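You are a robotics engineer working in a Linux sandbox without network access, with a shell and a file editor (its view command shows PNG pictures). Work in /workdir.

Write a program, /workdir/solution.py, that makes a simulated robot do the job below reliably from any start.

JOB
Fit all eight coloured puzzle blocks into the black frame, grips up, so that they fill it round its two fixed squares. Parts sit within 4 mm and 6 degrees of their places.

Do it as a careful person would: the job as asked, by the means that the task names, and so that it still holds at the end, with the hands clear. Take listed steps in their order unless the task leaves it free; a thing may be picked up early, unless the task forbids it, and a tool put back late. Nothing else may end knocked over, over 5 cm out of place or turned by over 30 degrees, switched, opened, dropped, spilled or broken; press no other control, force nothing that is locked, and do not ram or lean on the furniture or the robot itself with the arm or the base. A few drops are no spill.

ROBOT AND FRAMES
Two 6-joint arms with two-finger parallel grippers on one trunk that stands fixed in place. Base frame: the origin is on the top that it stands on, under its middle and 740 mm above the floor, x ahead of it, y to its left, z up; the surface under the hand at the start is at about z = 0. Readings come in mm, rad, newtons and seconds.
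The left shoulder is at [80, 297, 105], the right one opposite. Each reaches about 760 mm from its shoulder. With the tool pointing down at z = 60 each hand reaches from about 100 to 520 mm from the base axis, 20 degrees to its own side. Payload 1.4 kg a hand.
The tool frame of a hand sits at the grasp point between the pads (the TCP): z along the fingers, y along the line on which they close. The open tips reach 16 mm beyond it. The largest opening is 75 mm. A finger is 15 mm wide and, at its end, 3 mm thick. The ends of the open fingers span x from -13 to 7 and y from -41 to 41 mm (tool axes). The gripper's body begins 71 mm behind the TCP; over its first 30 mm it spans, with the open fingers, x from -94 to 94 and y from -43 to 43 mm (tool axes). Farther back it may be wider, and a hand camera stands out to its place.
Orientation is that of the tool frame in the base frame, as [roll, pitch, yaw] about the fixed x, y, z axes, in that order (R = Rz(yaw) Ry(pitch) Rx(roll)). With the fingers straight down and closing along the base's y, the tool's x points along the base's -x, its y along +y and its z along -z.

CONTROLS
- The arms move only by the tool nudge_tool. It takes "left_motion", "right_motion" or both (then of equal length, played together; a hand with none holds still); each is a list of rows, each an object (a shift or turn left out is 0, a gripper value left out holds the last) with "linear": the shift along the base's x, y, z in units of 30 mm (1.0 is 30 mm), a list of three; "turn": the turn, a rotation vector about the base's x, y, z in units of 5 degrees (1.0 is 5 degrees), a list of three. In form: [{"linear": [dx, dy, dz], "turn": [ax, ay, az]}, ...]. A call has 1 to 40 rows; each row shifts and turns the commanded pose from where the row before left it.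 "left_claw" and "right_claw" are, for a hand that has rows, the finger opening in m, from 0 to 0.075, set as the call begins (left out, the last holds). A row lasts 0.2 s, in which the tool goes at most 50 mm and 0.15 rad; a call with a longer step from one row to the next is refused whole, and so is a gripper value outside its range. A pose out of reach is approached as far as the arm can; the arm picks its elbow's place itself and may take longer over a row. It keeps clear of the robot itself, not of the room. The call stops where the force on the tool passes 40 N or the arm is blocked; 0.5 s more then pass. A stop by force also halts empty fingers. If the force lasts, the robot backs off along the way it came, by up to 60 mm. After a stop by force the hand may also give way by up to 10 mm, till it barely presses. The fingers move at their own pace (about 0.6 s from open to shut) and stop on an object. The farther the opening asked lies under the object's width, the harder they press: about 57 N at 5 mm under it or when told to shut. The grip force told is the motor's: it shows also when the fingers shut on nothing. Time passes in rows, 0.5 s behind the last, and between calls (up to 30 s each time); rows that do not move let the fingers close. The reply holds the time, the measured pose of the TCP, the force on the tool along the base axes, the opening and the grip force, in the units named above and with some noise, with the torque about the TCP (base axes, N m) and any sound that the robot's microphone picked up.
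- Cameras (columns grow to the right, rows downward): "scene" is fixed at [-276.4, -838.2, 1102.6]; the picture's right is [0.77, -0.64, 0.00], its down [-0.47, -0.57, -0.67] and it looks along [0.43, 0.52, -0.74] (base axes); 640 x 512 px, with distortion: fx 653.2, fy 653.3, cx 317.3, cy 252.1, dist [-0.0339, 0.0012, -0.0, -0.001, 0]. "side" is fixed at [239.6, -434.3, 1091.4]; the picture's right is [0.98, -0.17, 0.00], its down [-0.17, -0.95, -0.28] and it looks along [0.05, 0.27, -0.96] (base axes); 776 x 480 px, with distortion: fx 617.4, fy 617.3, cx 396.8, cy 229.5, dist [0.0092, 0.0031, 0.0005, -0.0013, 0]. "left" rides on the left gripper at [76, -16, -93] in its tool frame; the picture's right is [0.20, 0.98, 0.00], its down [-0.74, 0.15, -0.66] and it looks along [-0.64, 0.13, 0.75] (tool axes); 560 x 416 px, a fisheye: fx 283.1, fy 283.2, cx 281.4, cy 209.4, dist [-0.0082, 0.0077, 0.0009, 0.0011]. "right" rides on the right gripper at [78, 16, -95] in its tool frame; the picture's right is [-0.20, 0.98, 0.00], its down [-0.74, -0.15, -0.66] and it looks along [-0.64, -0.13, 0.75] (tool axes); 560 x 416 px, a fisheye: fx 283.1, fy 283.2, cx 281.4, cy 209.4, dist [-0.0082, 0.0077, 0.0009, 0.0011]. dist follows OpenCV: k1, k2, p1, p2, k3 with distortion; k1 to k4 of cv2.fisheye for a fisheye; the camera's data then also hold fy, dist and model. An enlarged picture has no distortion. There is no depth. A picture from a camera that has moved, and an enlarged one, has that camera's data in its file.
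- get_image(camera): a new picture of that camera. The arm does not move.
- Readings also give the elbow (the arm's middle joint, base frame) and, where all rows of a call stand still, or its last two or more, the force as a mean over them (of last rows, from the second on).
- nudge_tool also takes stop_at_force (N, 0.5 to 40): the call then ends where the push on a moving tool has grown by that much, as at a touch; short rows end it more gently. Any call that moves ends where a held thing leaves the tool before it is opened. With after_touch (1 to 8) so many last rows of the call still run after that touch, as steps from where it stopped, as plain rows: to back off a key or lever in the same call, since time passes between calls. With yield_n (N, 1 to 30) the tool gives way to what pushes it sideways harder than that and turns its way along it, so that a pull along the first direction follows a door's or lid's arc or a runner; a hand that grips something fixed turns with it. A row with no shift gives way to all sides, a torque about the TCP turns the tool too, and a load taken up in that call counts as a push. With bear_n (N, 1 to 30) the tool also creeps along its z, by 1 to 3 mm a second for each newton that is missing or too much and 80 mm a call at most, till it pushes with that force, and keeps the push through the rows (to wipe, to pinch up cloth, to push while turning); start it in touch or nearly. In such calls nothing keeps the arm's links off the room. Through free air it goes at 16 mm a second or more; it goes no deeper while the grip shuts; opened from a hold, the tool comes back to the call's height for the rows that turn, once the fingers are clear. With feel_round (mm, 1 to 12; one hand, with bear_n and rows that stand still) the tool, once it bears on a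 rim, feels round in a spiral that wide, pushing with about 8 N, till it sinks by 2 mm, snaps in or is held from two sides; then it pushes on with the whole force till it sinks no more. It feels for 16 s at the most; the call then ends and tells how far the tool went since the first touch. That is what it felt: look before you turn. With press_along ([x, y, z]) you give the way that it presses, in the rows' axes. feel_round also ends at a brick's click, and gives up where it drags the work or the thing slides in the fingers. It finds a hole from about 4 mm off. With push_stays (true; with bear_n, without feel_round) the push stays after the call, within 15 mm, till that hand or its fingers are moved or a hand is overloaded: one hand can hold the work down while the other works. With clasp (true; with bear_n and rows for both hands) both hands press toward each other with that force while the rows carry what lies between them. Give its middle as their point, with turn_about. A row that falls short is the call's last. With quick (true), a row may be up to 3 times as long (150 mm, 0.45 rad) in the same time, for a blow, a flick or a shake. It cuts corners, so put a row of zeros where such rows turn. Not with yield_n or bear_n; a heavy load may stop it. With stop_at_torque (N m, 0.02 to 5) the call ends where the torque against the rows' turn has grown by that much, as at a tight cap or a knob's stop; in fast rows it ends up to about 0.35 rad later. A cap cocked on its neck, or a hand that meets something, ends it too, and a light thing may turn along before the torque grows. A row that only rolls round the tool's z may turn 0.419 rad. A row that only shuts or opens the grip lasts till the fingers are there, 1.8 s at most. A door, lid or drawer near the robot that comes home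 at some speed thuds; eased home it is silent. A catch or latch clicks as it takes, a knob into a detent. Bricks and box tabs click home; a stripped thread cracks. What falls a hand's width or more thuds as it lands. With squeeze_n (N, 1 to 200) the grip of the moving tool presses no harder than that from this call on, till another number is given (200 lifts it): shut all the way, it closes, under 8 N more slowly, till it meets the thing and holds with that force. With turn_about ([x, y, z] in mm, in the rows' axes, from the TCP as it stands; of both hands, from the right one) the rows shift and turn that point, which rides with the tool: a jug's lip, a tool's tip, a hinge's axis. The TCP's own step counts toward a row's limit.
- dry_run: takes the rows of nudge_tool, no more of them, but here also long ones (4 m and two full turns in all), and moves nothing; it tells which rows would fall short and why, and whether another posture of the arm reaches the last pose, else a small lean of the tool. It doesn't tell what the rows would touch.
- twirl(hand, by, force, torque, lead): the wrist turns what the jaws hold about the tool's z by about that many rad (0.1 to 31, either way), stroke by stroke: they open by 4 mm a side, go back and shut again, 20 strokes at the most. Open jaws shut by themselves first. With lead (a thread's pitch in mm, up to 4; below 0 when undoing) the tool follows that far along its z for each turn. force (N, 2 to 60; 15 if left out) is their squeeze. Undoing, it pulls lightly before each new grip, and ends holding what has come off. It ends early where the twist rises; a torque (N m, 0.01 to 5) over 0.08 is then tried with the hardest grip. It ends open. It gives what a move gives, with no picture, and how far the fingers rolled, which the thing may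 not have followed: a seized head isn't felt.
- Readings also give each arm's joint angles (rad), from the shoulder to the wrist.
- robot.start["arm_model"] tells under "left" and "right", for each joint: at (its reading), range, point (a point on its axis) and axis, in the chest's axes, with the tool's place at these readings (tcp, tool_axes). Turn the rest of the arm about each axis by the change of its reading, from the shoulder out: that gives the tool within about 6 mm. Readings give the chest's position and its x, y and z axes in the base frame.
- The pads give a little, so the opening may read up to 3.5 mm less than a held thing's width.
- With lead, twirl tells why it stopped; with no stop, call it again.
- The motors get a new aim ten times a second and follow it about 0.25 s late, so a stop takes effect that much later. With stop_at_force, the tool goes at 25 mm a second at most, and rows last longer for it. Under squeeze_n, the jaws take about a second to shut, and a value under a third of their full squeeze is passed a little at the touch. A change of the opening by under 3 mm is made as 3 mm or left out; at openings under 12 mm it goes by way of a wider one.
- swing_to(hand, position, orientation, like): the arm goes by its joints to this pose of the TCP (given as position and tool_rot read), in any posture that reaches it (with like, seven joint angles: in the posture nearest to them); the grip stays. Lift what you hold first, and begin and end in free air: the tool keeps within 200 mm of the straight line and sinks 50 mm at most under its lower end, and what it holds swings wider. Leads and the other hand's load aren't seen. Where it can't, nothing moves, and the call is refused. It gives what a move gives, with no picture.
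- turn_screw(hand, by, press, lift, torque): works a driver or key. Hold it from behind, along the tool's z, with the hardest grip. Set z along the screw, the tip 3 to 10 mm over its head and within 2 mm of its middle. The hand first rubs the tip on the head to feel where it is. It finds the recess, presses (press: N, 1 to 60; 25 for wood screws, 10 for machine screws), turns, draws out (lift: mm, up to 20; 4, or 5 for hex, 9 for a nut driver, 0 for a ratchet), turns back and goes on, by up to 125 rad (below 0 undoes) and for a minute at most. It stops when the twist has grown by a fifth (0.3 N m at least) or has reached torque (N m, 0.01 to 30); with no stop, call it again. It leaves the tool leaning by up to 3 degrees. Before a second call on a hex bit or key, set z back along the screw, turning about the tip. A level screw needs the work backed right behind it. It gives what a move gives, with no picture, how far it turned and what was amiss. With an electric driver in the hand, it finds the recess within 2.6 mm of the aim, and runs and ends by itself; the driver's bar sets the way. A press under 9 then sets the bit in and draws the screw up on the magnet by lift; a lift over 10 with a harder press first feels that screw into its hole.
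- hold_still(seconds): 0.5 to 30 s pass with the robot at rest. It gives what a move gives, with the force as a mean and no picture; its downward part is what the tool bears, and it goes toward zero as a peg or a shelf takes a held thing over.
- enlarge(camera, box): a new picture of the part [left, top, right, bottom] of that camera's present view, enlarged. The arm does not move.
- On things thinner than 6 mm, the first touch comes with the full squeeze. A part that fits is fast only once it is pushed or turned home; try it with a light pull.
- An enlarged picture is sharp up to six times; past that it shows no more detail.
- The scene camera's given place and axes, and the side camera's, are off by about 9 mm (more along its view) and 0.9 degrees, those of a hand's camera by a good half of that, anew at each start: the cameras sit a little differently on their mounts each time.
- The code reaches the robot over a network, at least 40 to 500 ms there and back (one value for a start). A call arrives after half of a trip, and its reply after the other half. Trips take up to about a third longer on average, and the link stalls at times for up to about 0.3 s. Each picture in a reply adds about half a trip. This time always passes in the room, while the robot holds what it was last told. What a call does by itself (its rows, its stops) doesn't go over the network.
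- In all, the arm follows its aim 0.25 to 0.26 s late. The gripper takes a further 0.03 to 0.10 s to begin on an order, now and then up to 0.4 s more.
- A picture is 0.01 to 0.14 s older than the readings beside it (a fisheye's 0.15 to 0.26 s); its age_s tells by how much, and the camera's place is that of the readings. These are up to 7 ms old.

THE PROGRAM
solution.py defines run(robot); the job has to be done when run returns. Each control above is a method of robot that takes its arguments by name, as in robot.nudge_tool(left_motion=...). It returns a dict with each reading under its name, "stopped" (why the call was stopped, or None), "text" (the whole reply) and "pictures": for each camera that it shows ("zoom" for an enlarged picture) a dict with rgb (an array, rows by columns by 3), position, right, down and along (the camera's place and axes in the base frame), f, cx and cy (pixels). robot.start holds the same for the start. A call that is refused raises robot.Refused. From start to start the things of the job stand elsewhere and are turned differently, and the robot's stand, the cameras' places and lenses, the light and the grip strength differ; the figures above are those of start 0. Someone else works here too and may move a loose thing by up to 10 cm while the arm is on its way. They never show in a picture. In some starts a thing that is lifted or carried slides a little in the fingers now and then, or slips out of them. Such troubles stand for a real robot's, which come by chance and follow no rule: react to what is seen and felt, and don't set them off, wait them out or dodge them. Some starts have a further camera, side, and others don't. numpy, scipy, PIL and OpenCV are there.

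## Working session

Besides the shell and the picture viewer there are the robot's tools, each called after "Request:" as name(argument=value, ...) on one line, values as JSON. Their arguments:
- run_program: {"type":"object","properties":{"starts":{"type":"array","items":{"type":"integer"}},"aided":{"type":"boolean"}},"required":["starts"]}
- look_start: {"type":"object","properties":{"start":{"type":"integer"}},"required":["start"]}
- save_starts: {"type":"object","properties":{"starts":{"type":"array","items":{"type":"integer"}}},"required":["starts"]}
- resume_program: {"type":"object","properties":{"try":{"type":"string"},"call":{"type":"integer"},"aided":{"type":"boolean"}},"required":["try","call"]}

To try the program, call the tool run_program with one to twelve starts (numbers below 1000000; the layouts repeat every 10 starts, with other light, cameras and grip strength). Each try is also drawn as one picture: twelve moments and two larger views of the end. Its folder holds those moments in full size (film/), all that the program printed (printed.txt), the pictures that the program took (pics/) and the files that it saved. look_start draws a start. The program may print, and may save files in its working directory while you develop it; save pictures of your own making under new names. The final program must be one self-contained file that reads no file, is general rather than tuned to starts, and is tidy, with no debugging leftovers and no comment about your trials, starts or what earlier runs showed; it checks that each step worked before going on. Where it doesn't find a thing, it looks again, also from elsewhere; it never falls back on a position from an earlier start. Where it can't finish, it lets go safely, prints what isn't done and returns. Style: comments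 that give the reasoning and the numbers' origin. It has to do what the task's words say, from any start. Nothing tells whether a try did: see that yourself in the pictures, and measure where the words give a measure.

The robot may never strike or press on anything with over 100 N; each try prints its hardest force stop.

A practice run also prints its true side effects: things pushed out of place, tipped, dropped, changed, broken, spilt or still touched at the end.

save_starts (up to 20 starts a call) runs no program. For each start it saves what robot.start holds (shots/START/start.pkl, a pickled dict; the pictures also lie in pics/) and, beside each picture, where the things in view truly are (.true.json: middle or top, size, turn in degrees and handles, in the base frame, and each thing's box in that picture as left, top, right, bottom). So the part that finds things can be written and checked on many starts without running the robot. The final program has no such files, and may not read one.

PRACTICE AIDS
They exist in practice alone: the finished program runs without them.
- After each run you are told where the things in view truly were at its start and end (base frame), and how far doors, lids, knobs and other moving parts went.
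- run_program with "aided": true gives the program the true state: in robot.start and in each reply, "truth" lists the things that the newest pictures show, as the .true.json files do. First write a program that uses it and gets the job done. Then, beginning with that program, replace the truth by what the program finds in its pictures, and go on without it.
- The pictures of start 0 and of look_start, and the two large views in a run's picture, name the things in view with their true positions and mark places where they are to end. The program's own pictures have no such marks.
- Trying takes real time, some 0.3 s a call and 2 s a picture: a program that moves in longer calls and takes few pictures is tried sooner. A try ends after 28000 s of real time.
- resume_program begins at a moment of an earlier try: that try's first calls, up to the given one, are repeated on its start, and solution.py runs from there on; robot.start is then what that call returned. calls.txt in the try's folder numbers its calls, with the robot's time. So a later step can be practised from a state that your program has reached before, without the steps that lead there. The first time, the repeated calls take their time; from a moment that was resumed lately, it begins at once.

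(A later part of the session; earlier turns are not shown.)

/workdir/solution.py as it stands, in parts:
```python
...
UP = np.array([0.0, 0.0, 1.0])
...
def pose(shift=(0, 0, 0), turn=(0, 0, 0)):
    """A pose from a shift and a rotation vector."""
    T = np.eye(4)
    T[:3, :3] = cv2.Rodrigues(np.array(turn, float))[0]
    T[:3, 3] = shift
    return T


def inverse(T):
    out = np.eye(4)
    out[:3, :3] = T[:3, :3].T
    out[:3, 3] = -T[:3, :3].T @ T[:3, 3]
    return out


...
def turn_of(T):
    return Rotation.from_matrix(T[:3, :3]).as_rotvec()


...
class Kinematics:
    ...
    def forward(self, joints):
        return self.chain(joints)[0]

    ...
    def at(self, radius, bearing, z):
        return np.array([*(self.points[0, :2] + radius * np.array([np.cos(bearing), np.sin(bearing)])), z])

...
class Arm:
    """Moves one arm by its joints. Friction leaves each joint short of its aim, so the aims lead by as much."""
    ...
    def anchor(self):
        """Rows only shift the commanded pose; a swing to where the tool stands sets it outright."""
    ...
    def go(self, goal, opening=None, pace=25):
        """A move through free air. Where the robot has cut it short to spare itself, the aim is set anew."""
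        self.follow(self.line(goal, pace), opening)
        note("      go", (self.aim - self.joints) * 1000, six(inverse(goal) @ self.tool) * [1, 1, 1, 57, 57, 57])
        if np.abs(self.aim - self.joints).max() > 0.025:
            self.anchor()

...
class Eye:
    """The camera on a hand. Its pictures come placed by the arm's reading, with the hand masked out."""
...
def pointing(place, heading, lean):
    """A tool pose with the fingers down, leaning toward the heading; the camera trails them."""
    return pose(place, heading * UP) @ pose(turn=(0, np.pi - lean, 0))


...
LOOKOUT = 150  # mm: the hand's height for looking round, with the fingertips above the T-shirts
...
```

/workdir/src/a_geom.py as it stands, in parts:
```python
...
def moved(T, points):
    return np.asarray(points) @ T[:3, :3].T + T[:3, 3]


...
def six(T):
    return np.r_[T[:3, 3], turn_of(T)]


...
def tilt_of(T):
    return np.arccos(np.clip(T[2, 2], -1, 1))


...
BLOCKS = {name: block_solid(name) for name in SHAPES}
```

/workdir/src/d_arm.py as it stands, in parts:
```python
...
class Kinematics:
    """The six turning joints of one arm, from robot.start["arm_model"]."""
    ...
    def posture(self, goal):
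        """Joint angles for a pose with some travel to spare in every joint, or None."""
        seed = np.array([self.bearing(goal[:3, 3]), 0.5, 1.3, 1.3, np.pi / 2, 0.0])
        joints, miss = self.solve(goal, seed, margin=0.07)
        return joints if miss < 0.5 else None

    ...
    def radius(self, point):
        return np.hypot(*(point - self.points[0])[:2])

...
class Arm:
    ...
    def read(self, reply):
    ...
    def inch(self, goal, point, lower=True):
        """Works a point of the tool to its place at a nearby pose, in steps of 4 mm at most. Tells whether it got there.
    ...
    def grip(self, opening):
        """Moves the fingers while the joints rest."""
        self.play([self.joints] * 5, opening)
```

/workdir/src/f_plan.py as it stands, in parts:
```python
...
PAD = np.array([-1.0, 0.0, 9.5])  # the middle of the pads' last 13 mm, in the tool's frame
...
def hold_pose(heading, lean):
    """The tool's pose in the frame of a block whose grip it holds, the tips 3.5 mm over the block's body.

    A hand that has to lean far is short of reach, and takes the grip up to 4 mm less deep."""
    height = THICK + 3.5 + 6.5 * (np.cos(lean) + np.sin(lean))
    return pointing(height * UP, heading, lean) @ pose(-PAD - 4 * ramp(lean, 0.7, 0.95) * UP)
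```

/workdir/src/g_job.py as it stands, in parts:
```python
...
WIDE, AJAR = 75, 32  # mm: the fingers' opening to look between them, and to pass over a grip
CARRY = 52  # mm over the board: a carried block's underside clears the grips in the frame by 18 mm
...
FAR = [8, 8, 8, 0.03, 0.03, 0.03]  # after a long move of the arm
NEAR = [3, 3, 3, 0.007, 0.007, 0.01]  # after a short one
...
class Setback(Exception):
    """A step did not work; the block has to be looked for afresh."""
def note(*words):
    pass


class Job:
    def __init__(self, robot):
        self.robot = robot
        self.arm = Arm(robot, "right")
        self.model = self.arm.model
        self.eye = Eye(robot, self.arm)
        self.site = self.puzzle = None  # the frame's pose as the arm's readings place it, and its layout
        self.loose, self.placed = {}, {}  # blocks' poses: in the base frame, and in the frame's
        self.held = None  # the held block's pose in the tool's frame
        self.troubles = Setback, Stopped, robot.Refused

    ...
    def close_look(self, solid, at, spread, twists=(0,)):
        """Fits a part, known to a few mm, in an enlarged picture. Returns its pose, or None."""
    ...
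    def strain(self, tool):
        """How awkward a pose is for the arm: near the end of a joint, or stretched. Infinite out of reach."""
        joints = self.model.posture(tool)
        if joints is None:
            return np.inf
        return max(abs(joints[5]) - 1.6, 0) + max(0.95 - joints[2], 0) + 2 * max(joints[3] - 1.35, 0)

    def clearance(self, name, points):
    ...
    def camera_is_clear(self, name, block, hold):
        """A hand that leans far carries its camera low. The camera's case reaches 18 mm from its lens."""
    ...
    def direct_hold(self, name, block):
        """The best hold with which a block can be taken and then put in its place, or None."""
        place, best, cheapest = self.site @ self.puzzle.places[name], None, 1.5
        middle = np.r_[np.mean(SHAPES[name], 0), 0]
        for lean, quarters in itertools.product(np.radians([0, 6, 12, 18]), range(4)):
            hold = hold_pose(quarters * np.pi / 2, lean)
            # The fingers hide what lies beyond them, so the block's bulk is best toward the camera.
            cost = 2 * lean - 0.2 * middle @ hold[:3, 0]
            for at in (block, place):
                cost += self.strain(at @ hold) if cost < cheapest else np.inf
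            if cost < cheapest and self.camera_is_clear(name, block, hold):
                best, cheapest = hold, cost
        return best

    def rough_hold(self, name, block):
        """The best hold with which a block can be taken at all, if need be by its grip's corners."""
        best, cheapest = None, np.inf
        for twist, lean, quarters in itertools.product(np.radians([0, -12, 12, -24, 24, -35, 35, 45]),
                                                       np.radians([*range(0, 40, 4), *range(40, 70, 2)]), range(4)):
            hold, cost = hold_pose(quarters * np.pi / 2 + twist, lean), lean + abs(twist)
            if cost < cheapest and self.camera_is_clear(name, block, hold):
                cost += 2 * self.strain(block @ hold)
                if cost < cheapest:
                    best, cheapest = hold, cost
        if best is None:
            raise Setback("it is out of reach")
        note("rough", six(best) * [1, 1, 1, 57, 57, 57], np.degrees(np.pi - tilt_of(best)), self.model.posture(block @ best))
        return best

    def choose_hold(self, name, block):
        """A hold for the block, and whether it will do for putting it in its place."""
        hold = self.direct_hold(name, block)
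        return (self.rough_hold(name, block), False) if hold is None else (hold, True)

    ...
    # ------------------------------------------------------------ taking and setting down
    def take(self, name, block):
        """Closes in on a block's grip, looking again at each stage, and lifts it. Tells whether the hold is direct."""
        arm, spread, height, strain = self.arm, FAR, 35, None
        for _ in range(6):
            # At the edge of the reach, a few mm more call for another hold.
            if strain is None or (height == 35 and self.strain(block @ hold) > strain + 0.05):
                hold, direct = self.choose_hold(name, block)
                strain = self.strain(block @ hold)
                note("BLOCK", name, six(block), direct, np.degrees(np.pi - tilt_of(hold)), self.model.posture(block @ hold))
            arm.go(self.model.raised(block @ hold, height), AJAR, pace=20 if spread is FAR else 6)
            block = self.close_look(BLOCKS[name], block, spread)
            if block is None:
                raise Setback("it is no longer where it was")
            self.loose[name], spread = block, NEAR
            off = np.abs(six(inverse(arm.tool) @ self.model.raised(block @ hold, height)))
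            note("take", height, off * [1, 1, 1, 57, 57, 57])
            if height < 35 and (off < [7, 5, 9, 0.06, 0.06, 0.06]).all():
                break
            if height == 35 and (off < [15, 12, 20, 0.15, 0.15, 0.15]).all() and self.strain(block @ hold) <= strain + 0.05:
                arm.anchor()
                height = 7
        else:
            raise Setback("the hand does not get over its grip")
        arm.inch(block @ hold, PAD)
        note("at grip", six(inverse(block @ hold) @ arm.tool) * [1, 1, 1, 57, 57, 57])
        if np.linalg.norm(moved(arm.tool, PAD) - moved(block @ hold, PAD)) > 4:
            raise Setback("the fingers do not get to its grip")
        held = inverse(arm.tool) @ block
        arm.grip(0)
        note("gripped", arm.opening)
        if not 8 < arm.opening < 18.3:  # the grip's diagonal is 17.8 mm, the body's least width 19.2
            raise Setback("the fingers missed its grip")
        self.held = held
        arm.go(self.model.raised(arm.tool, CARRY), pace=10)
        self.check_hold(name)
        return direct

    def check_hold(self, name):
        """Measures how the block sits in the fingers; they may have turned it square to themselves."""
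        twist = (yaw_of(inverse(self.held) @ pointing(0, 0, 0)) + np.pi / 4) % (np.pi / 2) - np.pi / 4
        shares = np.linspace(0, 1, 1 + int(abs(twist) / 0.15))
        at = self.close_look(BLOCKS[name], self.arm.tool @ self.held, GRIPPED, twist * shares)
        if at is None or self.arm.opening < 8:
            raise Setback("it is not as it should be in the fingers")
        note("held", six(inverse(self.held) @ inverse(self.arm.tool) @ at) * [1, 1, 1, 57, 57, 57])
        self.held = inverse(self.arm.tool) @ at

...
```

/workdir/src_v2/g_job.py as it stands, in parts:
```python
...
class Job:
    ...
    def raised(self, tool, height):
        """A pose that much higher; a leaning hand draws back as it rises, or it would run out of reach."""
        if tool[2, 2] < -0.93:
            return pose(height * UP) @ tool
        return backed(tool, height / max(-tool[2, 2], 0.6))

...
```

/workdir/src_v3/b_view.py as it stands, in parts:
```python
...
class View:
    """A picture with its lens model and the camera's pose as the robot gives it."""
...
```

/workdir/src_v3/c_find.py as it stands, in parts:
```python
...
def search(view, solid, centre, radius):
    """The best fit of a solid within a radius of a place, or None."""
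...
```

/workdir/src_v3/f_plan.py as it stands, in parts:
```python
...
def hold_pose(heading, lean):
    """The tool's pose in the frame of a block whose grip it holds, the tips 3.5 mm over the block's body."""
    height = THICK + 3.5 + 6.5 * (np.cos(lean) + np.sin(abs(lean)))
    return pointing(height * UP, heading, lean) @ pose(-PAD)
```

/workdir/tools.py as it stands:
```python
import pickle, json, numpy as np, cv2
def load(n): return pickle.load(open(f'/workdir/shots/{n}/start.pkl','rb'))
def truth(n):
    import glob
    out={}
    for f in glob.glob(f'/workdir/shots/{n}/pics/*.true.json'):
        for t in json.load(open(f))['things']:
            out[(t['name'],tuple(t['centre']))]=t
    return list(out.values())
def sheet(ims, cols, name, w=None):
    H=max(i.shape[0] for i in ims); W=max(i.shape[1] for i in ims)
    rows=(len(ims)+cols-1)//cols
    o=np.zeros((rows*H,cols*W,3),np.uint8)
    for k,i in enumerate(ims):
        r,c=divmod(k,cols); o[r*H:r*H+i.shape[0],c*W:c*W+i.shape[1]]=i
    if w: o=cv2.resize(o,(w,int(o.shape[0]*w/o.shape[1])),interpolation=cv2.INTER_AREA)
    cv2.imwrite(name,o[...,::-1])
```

```bash
cd /workdir && grep -n "TEXT\|Setback\|STOPPED\|SOUND\|REFUSED" runs/014_start*/printed.txt | cut -c1-330 | awk -F: '{c[$1]++; if (c[$1]<=8) print}'; grep -c TEXT runs/014_start*/printed.txt; grep -h "BLOCK orange" runs/014_start0/printed.txt; python - <<'EOF'
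from tools import *
for n in range(20):
    b=[t for t in truth(n) if 'block' in t['name']]
    r=sorted(round(float(np.hypot(t['centre'][0]-60,t['centre'][1]+300))) for t in b)
    print(n,r,sorted(t['centre'][2] for t in b))
EOF
```

```text
runs/014_start0/printed.txt:30:Setback with the orange block: the hand does not get over its grip
runs/014_start0/printed.txt:57:Setback with the orange block: the hand does not get over its grip
runs/014_start0/printed.txt:84:Setback with the orange block: the hand does not get over its grip
runs/014_start0/printed.txt:356:Setback with the yellow block: it is no longer where it was
runs/014_start0/printed.txt:527:Setback with the orange block: the hand does not get over its grip
runs/014_start0/printed.txt:554:Setback with the orange block: the hand does not get over its grip
runs/014_start0/printed.txt:581:Setback with the orange block: the hand does not get over its grip
runs/014_start0/printed.txt:608:Setback with the orange block: the hand does not get over its grip
runs/014_start7/printed.txt:336:Setback with the yellow block: it is no longer where it was
runs/014_start8/printed.txt:75:STOPPED 67 stopped in row 14 (right hand): the held thing left the tool; the commanded pose is now the measured one
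runs/014_start8/printed.txt:76:Setback with the purple block: stopped in row 14 (right hand): the held thing left the tool; the commanded pose is now the measured one
runs/014_start8/printed.txt:368:STOPPED 314 stopped in row 1 (right hand): the held thing left the tool; the commanded pose is now the measured one
runs/014_start8/printed.txt:369:Setback with the green block: stopped in row 1 (right hand): the held thing left the tool; the commanded pose is now the measured one
runs/014_start0/printed.txt:0
runs/014_start14/printed.txt:0
runs/014_start7/printed.txt:0
runs/014_start8/printed.txt:0
BLOCK orange [  98.74 -148.89   10.45    0.22    0.22   -2.95] True 0.00 [ 1.54 -0.45  2.51  0.92  1.7  -0.21] #17
BLOCK orange [  98.3  -149.44   10.52    0.22    0.21   -2.95] True 0.00 [ 1.54 -0.45  2.51  0.92  1.7  -0.21] #45
BLOCK orange [  98.2  -149.51   10.27    0.21    0.21   -2.95] True 0.00 [ 1.54 -0.45  2.51  0.92  1.7  -0.21] #73
BLOCK orange [  97.48 -149.77   10.32    0.21    0.21   -2.94] True 0.00 [ 1.54 -0.45  2.51  0.92  1.69 -0.22] #439
BLOCK orange [  97.75 -149.93   10.25    0.21    0.21   -2.94] True 0.00 [ 1.54 -0.45  2.51  0.92  1.69 -0.22] #467
BLOCK orange [  98.03 -149.77   10.11    0.21    0.21   -2.95] True 0.00 [ 1.54 -0.45  2.51  0.92  1.7  -0.22] #495
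BLOCK orange [  97.87 -150.03   10.12    0.21    0.21   -2.95] True 0.00 [ 1.54 -0.45  2.51  0.92  1.69 -0.22] #523
BLOCK orange [  97.95 -149.81    9.99    0.21    0.21   -2.95] True 0.00 [ 1.54 -0.45  2.51  0.92  1.7  -0.22] #551
BLOCK orange [  98.07 -149.94    9.85    0.21    0.21   -2.95] True 0.00 [ 1.54 -0.45  2.51  0.92  1.7  -0.22] #579
0 [143, 268, 356, 379, 391, 442, 528, 597] [19.0, 20.0, 21.0, 22.0, 22.0, 22.0, 22.0, 22.0]
1 [179, 283, 333, 394, 471, 482, 546, 626] [20.0, 22.0, 22.0, 22.0, 22.0, 22.0, 22.0, 22.0]
2 [236, 316, 325, 385, 468, 500, 546, 583] [20.0, 20.0, 22.0, 22.0, 22.0, 22.0, 22.0, 22.0]
3 [156, 217, 298, 340, 395, 426, 496, 553] [20.0, 22.0, 22.0, 22.0, 22.0, 22.0, 22.0, 22.0]
4 [221, 341, 380, 384, 442, 526, 556, 654] [18.0, 19.0, 20.0, 22.0, 22.0, 22.0, 22.0, 22.0]
5 [157, 160, 312, 447, 487, 507, 531, 566] [21.0, 22.0, 22.0, 22.0, 22.0, 22.0, 22.0, 22.0]
6 [221, 341, 406, 427, 456, 520, 538, 606] [21.0, 22.0, 22.0, 22.0, 22.0, 22.0, 22.0, 22.0]
7 [219, 241, 345, 373, 432, 459, 519, 606] [18.0, 22.0, 22.0, 22.0, 22.0, 22.0, 22.0, 22.0]
8 [182, 196, 236, 311, 346, 397, 445, 503] [22.0, 22.0, 22.0, 22.0, 22.0, 22.0, 22.0, 22.0]
9 [282, 284, 348, 419, 448, 479, 515, 579] [19.0, 22.0, 22.0, 22.0, 22.0, 22.0, 22.0, 22.0]
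10 [143, 268, 356, 379, 391, 442, 528, 597] [19.0, 20.0, 21.0, 22.0, 22.0, 22.0, 22.0, 22.0]
11 [179, 283, 333, 394, 471, 482, 546, 626] [20.0, 22.0, 22.0, 22.0, 22.0, 22.0, 22.0, 22.0]
12 [236, 316, 325, 385, 468, 500, 546, 583] [20.0, 20.0, 22.0, 22.0, 22.0, 22.0, 22.0, 22.0]
13 [156, 217, 298, 340, 395, 426, 496, 553] [20.0, 22.0, 22.0, 22.0, 22.0, 22.0, 22.0, 22.0]
14 [221, 341, 380, 384, 442, 526, 556, 654] [18.0, 19.0, 20.0, 22.0, 22.0, 22.0, 22.0, 22.0]
15 [157, 160, 312, 447, 487, 507, 531, 566] [21.0, 22.0, 22.0, 22.0, 22.0, 22.0, 22.0, 22.0]
16 [221, 341, 406, 427, 456, 520, 538, 606] [21.0, 22.0, 22.0, 22.0, 22.0, 22.0, 22.0, 22.0]
17 [219, 241, 345, 373, 432, 459, 519, 606] [18.0, 22.0, 22.0, 22.0, 22.0, 22.0, 22.0, 22.0]
18 [182, 196, 236, 311, 346, 397, 445, 503] [22.0, 22.0, 22.0, 22.0, 22.0, 22.0, 22.0, 22.0]
19 [282, 284, 348, 419, 448, 479, 515, 579] [19.0, 22.0, 22.0, 22.0, 22.0, 22.0, 22.0, 22.0]
```

View /workdir/runs/014_start0/film.png

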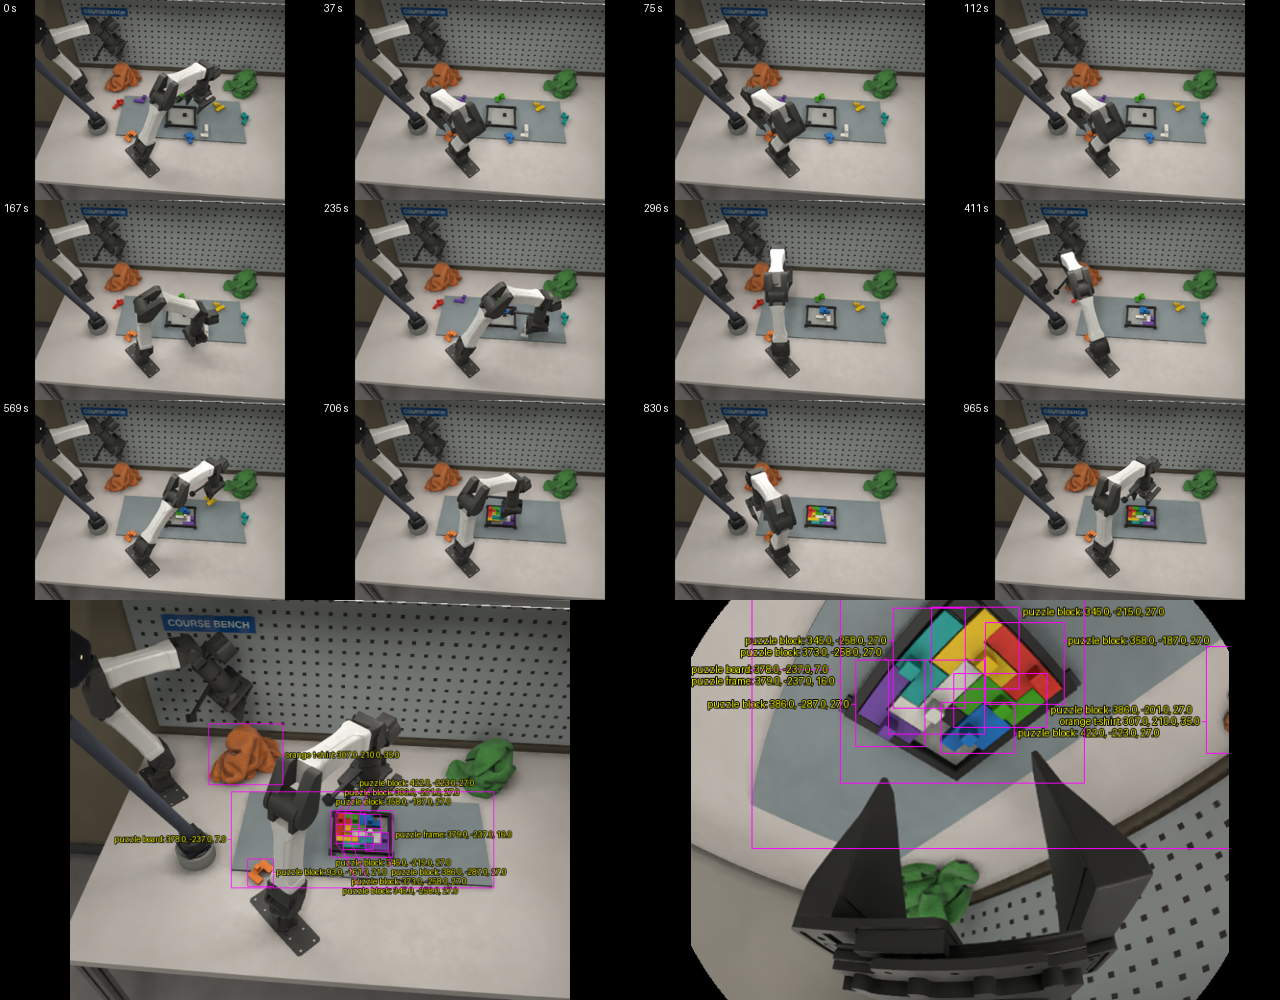

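```bash
cd /workdir && cat > e7.py <<'EOF'
def run(robot):
    np.set_printoptions(precision=2,suppress=True,linewidth=190)
    arm=Arm(robot,'right'); M=arm.model; eye=Eye(robot,arm)
    arm.go(pose((LOOKOUT - arm.tool[2, 3]) * UP) @ arm.tool, 32)
    b=1.2
    arm.go(pointing(M.at(220,b,120),b,0)); arm.anchor()
    cmd=M.forward(arm.aim); first=3; out=[]
    for roll in (0,45,90,-45,-90):
      for lean in (15,0,-15):
        row=[]
        for r in (200,180,160,140,120,100):
            goal=pose(M.at(r,b,35))@pose(turn=np.radians(lean)*np.array([np.sin(b),-np.cos(b),0]))@pointing(0,b+np.radians(roll),0)
            rows=[{"linear":((goal[:3,3]-cmd[:3,3])/30).tolist(),"turn":(np.degrees(turn_of(goal@inverse(cmd)))/5).tolist()}]
            rep=robot.dry_run(right_motion=rows)
            if first and (first==3 or 'short' in rep['text']): first-=1; print(r,rep.keys(),rep['text'])
            out.append((roll,lean,r,goal,rep['text']))
    import pickle; pickle.dump(out,open('dry.pkl','wb'))
EOF
cat src/[a-y]_*.py e7.py > solution.py
```

```text
(no output)
```

Request:
run_program(starts=[0], aided=true)

```text
start 0: the program ran to its end; ended at 21 s after 93 calls; force stops 0; side effects: none; picture: runs/015_start0/film.png
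truly, at the start (base frame, mm): puzzle block middle [173.0, 62.0, 19.0], turned -70.0 degrees; puzzle block middle [469.0, -132.0, 22.0], turned 59.0 degrees; puzzle block middle [319.0, -368.0, 22.0], turned -107.0 degrees; puzzle block middle [93.0, -161.0, 21.0], turned 99.0 degrees; puzzle block middle [588.0, -319.0, 22.0], turned -7.0 degrees; puzzle block middle [406.0, -385.0, 22.0], turned -137.0 degrees; puzzle block middle [291.0, 15.0, 22.0], turned -53.0 degrees; puzzle block middle [632.0, -471.0, 20.0], turned 18.0 degrees; puzzle frame middle [378.0, -237.0, 16.0], turned -45.0 degrees; puzzle board middle [378.0, -237.0, 7.0], turned -45.0 degrees; orange t-shirt middle [307.0, 210.0, 35.0], its own corners (two of the hem, then the upper outer ends) [[247.0, 164.0, 2.0], [295.0, 227.0, 2.0], [392.0, 148.0, 1.0], [209.0, 229.0, 1.0]], the middle of its top edge [412.0, 229.0, 2.0], 17% lying open; green t-shirt middle [828.0, -309.0, 38.0], its own corners (two of the hem, then the upper outer ends) [[884.0, -333.0, 2.0], [820.0, -321.0, 1.0], [771.0, -227.0, 1.0], [852.0, -259.0, 1.0]], the middle of its top edge [812.0, -285.0, 64.0], 16% lying open
truly, at the end (base frame, mm): puzzle block middle [173.0, 62.0, 19.0], turned -70.0 degrees; puzzle block middle [469.0, -132.0, 22.0], turned 59.0 degrees; puzzle block middle [319.0, -368.0, 22.0], turned -107.0 degrees; puzzle block middle [93.0, -161.0, 21.0], turned 99.0 degrees; puzzle block middle [588.0, -319.0, 22.0], turned -7.0 degrees; puzzle block middle [406.0, -385.0, 22.0], turned -137.0 degrees; puzzle block middle [291.0, 15.0, 22.0], turned -53.0 degrees; puzzle block middle [632.0, -471.0, 20.0], turned 18.0 degrees; orange t-shirt middle [307.0, 210.0, 35.0], its own corners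 (two of the hem, then the upper outer ends) [[247.0, 164.0, 2.0], [295.0, 227.0, 2.0], [392.0, 148.0, 1.0], [209.0, 229.0, 1.0]], the middle of its top edge [412.0, 229.0, 2.0], 17% lying open; puzzle frame middle [378.0, -237.0, 16.0], turned -45.0 degrees; puzzle board middle [378.0, -237.0, 7.0], turned -45.0 degrees
200 dict_keys(['stopped', 'text', 'every row is in reach', 'truth', 'pictures']) every row is in reach
180 dict_keys(['stopped', 'text', 'right hand would fall short', 'truth', 'pictures']) right hand would fall short: row 1 (row 1: the arm would meet the robot's body; short by 11.0 mm and 0.035 rad; no clear posture reaches the last pose from here; it does with the tool turned by [-0.087, -0.244, -0.07] rad about the base axes)
160 dict_keys(['stopped', 'text', 'right hand would fall short', 'truth', 'pictures']) right hand would fall short: row 1 (row 1: the arm would meet the robot's body; short by 26.0 mm and 0.07 rad; no clear posture reaches the last pose from here; it does with the tool turned by [-0.244, -0.105, -0.052] rad about the base axes)
```

```bash
cd /workdir && cat > t25.py <<'EOF'
from dev import *
import re
D=pickle.load(open('runs/015_start0/dry.pkl','rb'))
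S=load(0); M=Kinematics(S,'right')
class R: start=S
arm=Arm(R,'right'); mount=inverse(arm.tool)@View(S['pictures']['right']).pose
for k in range(0,len(D),6):
    row=[]
    for roll,lean,r,goal,t in D[k:k+6]:
        m=re.search(r'short by ([\d.]+) mm',t); why='B' if 'body' in t else 'J' if 'joint' in t else '?'
        c=(goal@mount)[:3,3]; back=moved(goal,[0,0,-110]); j=M.posture(goal)
        row.append(f"{r}:{(why+m.group(1)) if m else 'ok':>6} c{M.radius(c):.0f} b{M.radius(back):.0f}{'!' if j is None else ' '}")
    print(f'{roll:4d}{lean:4d}',' '.join(row))
print(set(re.sub(r'[-\d.]+','',d[4]) for d in D))
EOF
python t25.py
```

```text
   0  15 200:    ok c102 b172  180: B11.0 c82 b152  160: B26.0 c63 b132  140: B40.0 c44 b112  120: B54.0 c26 b92  100: B69.0 c16 b72 
   0   0 200:    ok c123 b200  180:    ok c104 b180  160:    ok c84 b160  140: B19.0 c64 b140  120: B36.0 c45 b120  100: B52.0 c28 b100 
   0 -15 200:    ok c150 b228  180:    ok c130 b208  160:    ok c111 b188  140:    ok c91 b168  120:  B8.0 c71 b148  100: B29.0 c52 b128 
  45  15 200:    ok c119 b172  180:    ok c101 b152  160:    ok c83 b132  140: B34.0 c67 b112  120: B53.0 c54 b92  100: B69.0 c45 b72 
  45   0 200:    ok c140 b200  180:    ok c122 b180  160:    ok c103 b160  140:    ok c85 b140  120: B14.0 c69 b120  100: B46.0 c55 b100 
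  45 -15 200:    ok c166 b228  180:    ok c147 b208  160:    ok c128 b188  140:    ok c109 b168  120: B11.0 c91 b148  100: B35.0 c74 b128 
  90  15 200:    ok c178 b172  180:    ok c160 b152  160:    ok c143 b132  140:  B6.0 c126 b112  120: B19.0 c111 b92  100: B35.0 c98 b72 
  90   0 200:    ok c199 b200  180:    ok c181 b180  160:    ok c163 b160  140:    ok c146 b140  120: B15.0 c130 b120  100: B33.0 c114 b100 
  90 -15 200:    ok c223 b228  180:    ok c204 b208  160:    ok c186 b188  140:    ok c168 b168  120: B12.0 c150 b148  100: B33.0 c134 b128 
 -45  15 200:    ok c149 b172  180:    ok c132 b152  160:    ok c115 b132  140:    ok c99 b112  120:    ok c85 b92  100: B18.0 c74 b72 
 -45   0 200:    ok c170 b200  180:    ok c152 b180  160:    ok c134 b160  140:    ok c117 b140  120:    ok c101 b120  100: B15.0 c87 b100 
 -45 -15 200:    ok c194 b228  180:    ok c176 b208  160:    ok c157 b188  140:    ok c139 b168  120:    ok c122 b148  100: B18.0 c106 b128 
 -90  15 200:    ok c206 b172  180:    ok c188 b152  160:    ok c170 b132  140:  B3.0 c152 b112  120: B17.0 c136 b92  100: B32.0 c120 b72 
 -90   0 200:    ok c230 b200  180:    ok c211 b180  160:    ok c193 b160  140:    ok c175 b140  120: B13.0 c157 b120  100: B30.0 c140 b100 
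 -90 -15 200:    ok c253 b228  180:    ok c234 b208  160:    ok c215 b188  140:    ok c196 b168  120: B10.0 c178 b148  100: B31.0 c160 b128 
{"right hand would fall short: row  (row : the arm would meet the robot's body; short by  mm and  rad; no clear posture reaches the last pose from here; it does with the tool turned by [, , ] rad about the base axes)", 'every row is in reach', "right hand would fall short: row  (row : the arm would meet the robot's body; short by  mm and  rad; no clear posture reaches the last pose from here)"}
```

```bash
cd /workdir && sed -n '60,100p;355,385p' runs/014_start8/printed.txt | grep -v "inch" | cut -c1-200; echo; sed -n '350,366p' runs/014_start0/printed.txt | cut -c1-200;  echo; sed -n '330,346p' runs/014_start7/printed.txt | cut -c1-200; grep -h "^held" runs/014_start*/printed.txt | awk '{print}' | tr -d '[]' | awk '{m=0; for(i=2;i<=7;i++){v=$i<0?-$i:$i; if(v>m)m=v}; if(m>2.5)print}'
```

```text
   [15] close pur 0.90/200
take 35 [0.96 5.49 2.12 0.8  0.6  0.28] #56
      go [-0.27 -0.62  0.89  0.43 -6.13 -6.38] [ 0.36 -0.68 -0.23  0.29  0.2   0.35] #58
   [16] close pur 0.86/206
take 7 [0.52 1.39 0.51 0.48 0.09 0.35] #59
at grip [-0.2  -0.23 -0.85 -1.08  1.    0.23] #63
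gripped 12.00 #64
      go [  2.46  -1.8  -10.27   0.57  -0.53   4.69] [ 2.55  1.16  2.51 -0.4   0.51 -0.11] #65
   [17] close pur 0.90/183
held [-0.98  0.1  -0.04  0.75  0.06 -0.16] #66
STOPPED 67 stopped in row 14 (right hand): the held thing left the tool; the commanded pose is now the measured one
Setback with the purple block: stopped in row 14 (right hand): the held thing left the tool; the commanded pose is now the measured one
      go [-0.07 -4.13  0.48 -3.25 -1.2   0.03] [ 0.77 -0.08  0.73 -0.    0.4   0.01] #69
      go [-2.91  2.15 -9.77  0.08  1.44 -0.89] [ 2.47  1.18  1.39 -0.11  0.43 -0.11] #71
   [18] inspect 0.92 fra 0.95/245
   [19] close fra 0.94/346
      go [ 3.21 -6.53 -1.26 -3.2   1.67 -7.52] [ 0.75 -0.23  1.7  -0.09  0.63  0.61] #74
   [20] inspect 0.88 pur 0.88/102
   [21] close pur 0.81/155
BLOCK purple [ 266.46 -157.4     3.88    0.01   -0.04    0.99] True 0.00 [ 0.66  0.09  2.09  0.91  1.56 -0.33] #76
      go [ 4.73 -3.89  1.15 -0.04 -2.48  1.17] [ 0.43 -1.59  0.6   0.09  0.2   0.2 ] #77
   [22] close pur 0.87/202
take 35 [2.08 5.05 5.73 0.82 1.08 0.27] #78
      go [ 0.79 -2.29 -0.03  0.5  -3.58  2.01] [ 0.32 -0.82  0.47  0.16  0.17 -0.07] #80
   [23] close pur 0.87/207
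take 7 [0.63 0.97 0.35 0.2  0.02 0.09] #81
at grip [-0.4  -0.42  0.14 -0.54  1.06  0.04] #83
gripped 12.00 #84
      go [  0.99  -0.91 -15.96   5.41  -0.76   3.11] [ 3.27  0.52  3.69 -0.17  0.63 -0.1 ] #85
   [24] close pur 0.92/183
held [-0.44 -0.34 -0.56  0.27 -0.98 -0.35] #86
      go [-4.83 -5.56 -2.38  5.97 -6.95 -2.05] [ 0.12  0.42  2.77  0.35 -0.12 -0.15] #87
   [25] sight fra 0.90/407 blu 0.92/142 pur 0.90/142
at grip [ 0.14  0.26  0.6   0.63 -0.35  0.14] #310
gripped 12.00 #311
      go [-0.62 -8.84 -5.32 -1.58 -2.73  4.59] [ 0.51 -2.97  4.63  0.9   0.13 -0.27] #312
   [72] close gre 0.90/139
held [ 1.14 -0.01 -0.04 -0.04  0.05  0.07] #313
STOPPED 314 stopped in row 1 (right hand): the held thing left the tool; the commanded pose is now the measured one
Setback with the green block: stopped in row 1 (right hand): the held thing left the tool; the commanded pose is now the measured one
      go [-1.51 -7.77  2.19 -0.84 -0.06  1.22] [ 0.58 -0.13  2.41  0.35  0.12 -0.14] #316
      go [-5.46 -1.35 -6.53 -2.65  3.24 -2.1 ] [ 2.33  2.31  1.62 -0.24  0.6  -0.19] #318
   [73] inspect 0.75 fra 0.77/294
   [74] close fra 0.76/332
      go [  3.06  -1.47   1.8  -12.88   0.62   1.3 ] [ 2.75 -1.2  -0.38 -0.01  0.71  0.1 ] #321
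   [75] inspect 0.90 gre 0.99/119
   [76] close gre 0.95/162
rough [  0.     2.95  30.89 120.33 120.33 -12.65] 12.00 [ 0.8   0.82  0.99  1.29  1.53 -0.05] #323
BLOCK green [354.8   11.47  12.19   0.13   0.18   2.42] False 12.00 [ 0.8   0.82  0.99  1.29  1.53 -0.05] #323
      go [-0.98  2.44 -1.04  3.27 -6.21 -3.5 ] [-0.68 -0.46 -0.64  0.36 -0.25  0.13] #324
   [77] close gre 0.94/174
take 35 [4.58 1.74 2.1  0.74 0.23 0.3 ] #325
      go [ 0.31  4.79 -4.58  3.2  -2.6   7.18] [ 0.05 -0.83 -0.86  0.16 -0.19 -0.4 ] #327
   [78] close gre 0.88/173
take 7 [2.8  0.61 1.47 0.11 0.38 0.67] #328

      go [-0.39 -0.11 -7.33  5.83 -4.23 -1.12] [ 1.07 -0.47  1.69  0.23  0.09  0.04] #309
   [88] inspect 0.90 yel 1.00/117
   [89] close yel 0.91/166
BLOCK yellow [ 589.4  -322.18    5.95   -0.02    0.01   -0.11] True 18.00 [-0.03  1.03  0.62  1.18  1.62  0.07] #311
      go [  0.46   4.95 -11.62  -2.71   2.9   -0.01] [ 2.83  0.04 -0.03 -0.12  0.54 -0.  ] #312
   [90] close yel 0.05/176
Setback with the yellow block: it is no longer where it was
      go [ 1.37 -2.79 -3.32 -0.38  0.23 -0.21] [ 1.57 -0.7   1.98  0.05  0.37  0.07] #315
      go [ 5.46 -3.72  0.63 -5.45  1.59  5.97] [ 1.18 -1.67  0.71 -0.04  0.49 -0.03] #317
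   [91] inspect 0.77 fra 0.77/237
   [92] close fra 0.78/383
      go [ -2.65   2.58 -11.76  -0.9   -4.4   -2.3 ] [ 3.11  0.53  1.32  0.2   0.57 -0.01] #320
   [93] inspect 0.91 yel 0.98/122
   [94] close yel 0.87/158
BLOCK yellow [ 548.24 -281.44    5.84   -0.02    0.01   -0.09] True 12.00 [0.04 0.92 0.83 1.19 1.62 0.12] #322
      go [ -2.77 -10.62  13.49 -13.03   0.92  -1.53] [ 1.3   1.49  1.28 -0.02  0.58 -0.09] #323
   [95] close yel 0.91/181

      go [ -3.36  -7.29   7.67 -12.44   2.07  -4.35] [ 2.03  2.13  1.07 -0.18  0.69  0.07] #276
   [70] inspect 0.96 yel 0.96/219
   [71] close yel 0.90/267
BLOCK yellow [ 574.93 -245.51    4.18    0.03    0.01    0.7 ] True 18.00 [ 0.08  1.01  0.67  1.22  1.36 -0.59] #278
      go [-1.46 -9.54  7.43  4.72 -6.62 -3.42] [-0.58 -1.41  2.94  0.37  0.08  0.09] #279
   [72] close yel 0.00/188
Setback with the yellow block: it is no longer where it was
      go [ -1.99 -11.93   7.34  -9.86  -2.54  -1.42] [ 2.32  1.44  3.66 -0.37  0.75  0.14] #282
      go [ 0.01 -5.03 -2.31 -3.2   1.74  0.87] [ 1.41  0.25  1.99 -0.1   0.6  -0.05] #284
   [73] inspect 0.66 fra 0.66/240
   [74] close fra 0.71/365
      go [-2.17 -5.55  0.42 -1.95 -3.14 -4.35] [0.85 0.55 1.92 0.14 0.4  0.13] #287
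   [75] inspect 0.93 yel 0.93/210
   [76] close yel 0.86/259
BLOCK yellow [ 515.79 -288.1     3.52    0.03    0.01    0.6 ] True 6.00 [ 0.04  0.88  0.91  1.28  1.49 -0.55] #289
      go [ 1.93 -0.16 -9.08  0.33 -3.95 -2.49] [ 2.83 -0.15  1.84 -0.05  0.55  0.29] #290
   [77] close yel 0.86/195
held  -1.5    0.06   0.3   -0.95   0.49 -11.99 #385
held  -1.26   2.34   2.03   0.03  -0.03 -12.81 #421
held -0.85 -0.84  0.21 -1.18 -0.06 11.09 #372
```

View /workdir/runs/014_start8/film.png

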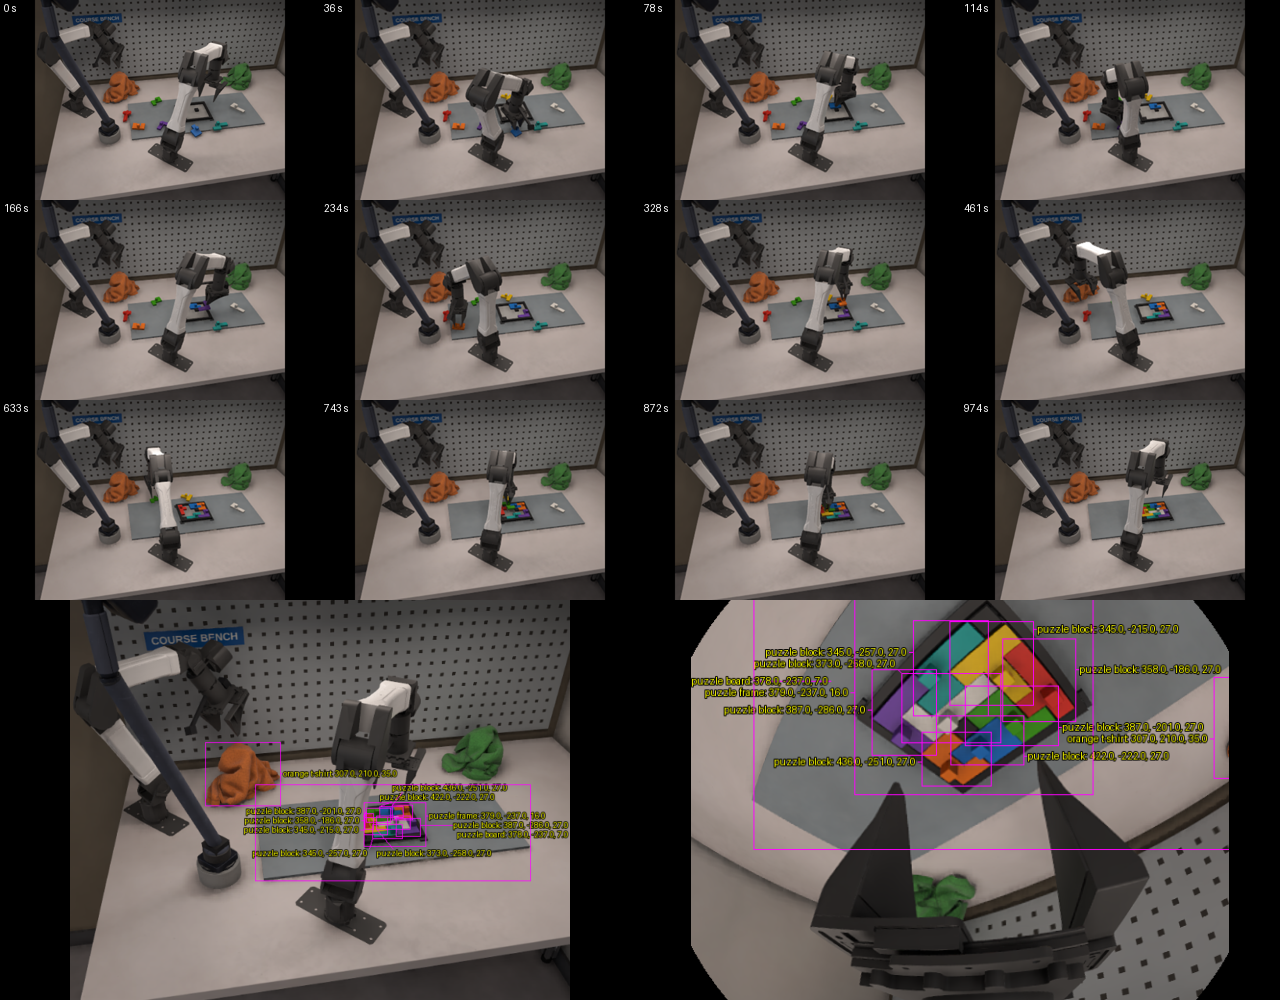

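```bash
cd /workdir && python - <<'EOF'
def sub(f,a,b):
    s=open(f).read(); assert s.count(a)==1,(f,a,s.count(a)); open(f,'w').write(s.replace(a,b))
g='src/g_job.py'
sub(g,'''        """How awkward a pose is for the arm: near the end of a joint, or stretched. Infinite out of reach."""
        joints = self.model.posture(tool)
        if joints is None:
            return np.inf
        return max(abs(joints[5]) - 1.6, 0) + max(0.95 - joints[2], 0) + 2 * max(joints[3] - 1.35, 0)
''','''        """How awkward a pose is: near the end of a joint, stretched, or cramped. Infinite out of reach."""
        # The robot keeps the camera about 90 mm from the axis of the arm's base, which is 100 mm high.
        camera = (tool @ self.eye.mount)[:3, 3]
        room = np.hypot(self.model.radius(camera), max(camera[2] - 100, 0))
        joints = self.model.posture(tool) if room > 95 else None
        if joints is None:
            return np.inf
        return np.maximum([abs(joints[5]) - 1.6, 0.95 - joints[2], 2 * (joints[3] - 1.35), (115 - room) / 40], 0).sum()

    def misgiving(self, name, tool):
        """Counts the tries with much the same pose of the tool in which a block was not taken."""
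        return sum(np.linalg.norm(six(inverse(tool) @ other) * [1, 1, 1, 100, 100, 100]) < 30 for other in self.missed[name])
''')
sub(g,'''            cost = 2 * lean - 0.2 * middle @ hold[:3, 0]
''','''            cost = 2 * lean - 0.2 * middle @ hold[:3, 0] + self.misgiving(name, block @ hold)
''')
sub(g,'''np.radians([*range(0, 40, 4), *range(40, 70, 2)]), range(4)):
            hold, cost = hold_pose(quarters * np.pi / 2 + twist, lean), lean + abs(twist)
            if cost < cheapest and self.camera_is_clear(name, block, hold):
                cost += 2 * self.strain(block @ hold)
''','''np.radians([*range(0, 40, 4), *range(40, 70, 2), -8, -16, -24, -32]), range(4)):
            hold, cost = hold_pose(quarters * np.pi / 2 + twist, lean), abs(lean) + abs(twist)
            if cost < cheapest and self.camera_is_clear(name, block, hold):
                cost += 2 * self.strain(block @ hold) + 0.5 * self.misgiving(name, block @ hold)
''')
sub('src/f_plan.py','np.sin(lean))','np.sin(abs(lean)))')
sub(g,'''        self.troubles =''','''        self.missed = {name: [] for name in BLOCKS}  # the tool's poses with which a block was not taken
        self.troubles =''')
s=open(g).read()
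i=s.index('    def take(self'); j=s.index('    def check_hold')
s=s[:i]+'''    def take(self, name, block):
        """Closes in on a block's grip, looking again at each stage, and lifts it. Tells whether the hold is direct."""
        arm, spread, height, strain, missed = self.arm, FAR, 35, -np.inf, self.missed[name]
        for _ in range(6):
            if height == 35 and (spread is FAR or self.strain(block @ hold) > strain + 0.05):
                hold, direct = self.choose_hold(name, block)
                strain = self.strain(block @ hold)
                note("BLOCK", name, six(block), direct, np.degrees(np.pi - tilt_of(hold)), self.model.posture(block @ hold))
                missed.append(block @ hold)
            arm.go(self.model.raised(block @ hold, height), AJAR, pace=20 if spread is FAR else 6)
            block = self.close_look(BLOCKS[name], block, spread)
            if block is None:
                raise Setback("it is no longer where it was")
            self.loose[name], spread = block, NEAR
            off = np.abs(six(inverse(arm.tool) @ self.model.raised(block @ hold, height)))
            note("take", height, off * [1, 1, 1, 57, 57, 57])
            if height < 35 and (off < [7, 5, 9, 0.06, 0.06, 0.06]).all():
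                break
            # At the edge of the reach, a few mm more call for another hold.
            if height == 35 and (off < [15, 12, 20, 0.15, 0.15, 0.15]).all() and self.strain(block @ hold) <= strain + 0.05:
                arm.anchor()
                height = 7
        else:
            raise Setback("the hand does not get over its grip")
        arm.inch(block @ hold, PAD)
        note("at grip", six(inverse(block @ hold) @ arm.tool) * [1, 1, 1, 57, 57, 57])
        if np.linalg.norm(moved(arm.tool, PAD) - moved(block @ hold, PAD)) > 4:
            raise Setback("the fingers do not get to its grip")
        held = inverse(arm.tool) @ block
        arm.grip(0)
        note("gripped", arm.opening)
        if not 8 < arm.opening < 18.3:  # the grip's diagonal is 17.8 mm, the body's least width 19.2
            raise Setback("the fingers missed its grip")
        self.held = held
        missed.clear()
        arm.go(self.model.raised(arm.tool, CARRY), pace=10)
        self.check_hold(name)
        return direct

'''+s[j:]
open(g,'w').write(s)
sub(g,'''                missed.append(block @ hold)
''','''                aimed = block @ hold
''')
sub(g,'''            raise Setback("the hand does not get over its grip")
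''','''            missed.append(aimed)
            raise Setback("the hand does not get over its grip")
''')
sub(g,'''        arm.inch(block @ hold, PAD)
''','''        missed.append(aimed)  # till the fingers have it
        arm.inch(block @ hold, PAD)
''')
EOF
sh build.sh; python -c "import solution"
```

```text
(no output)
```

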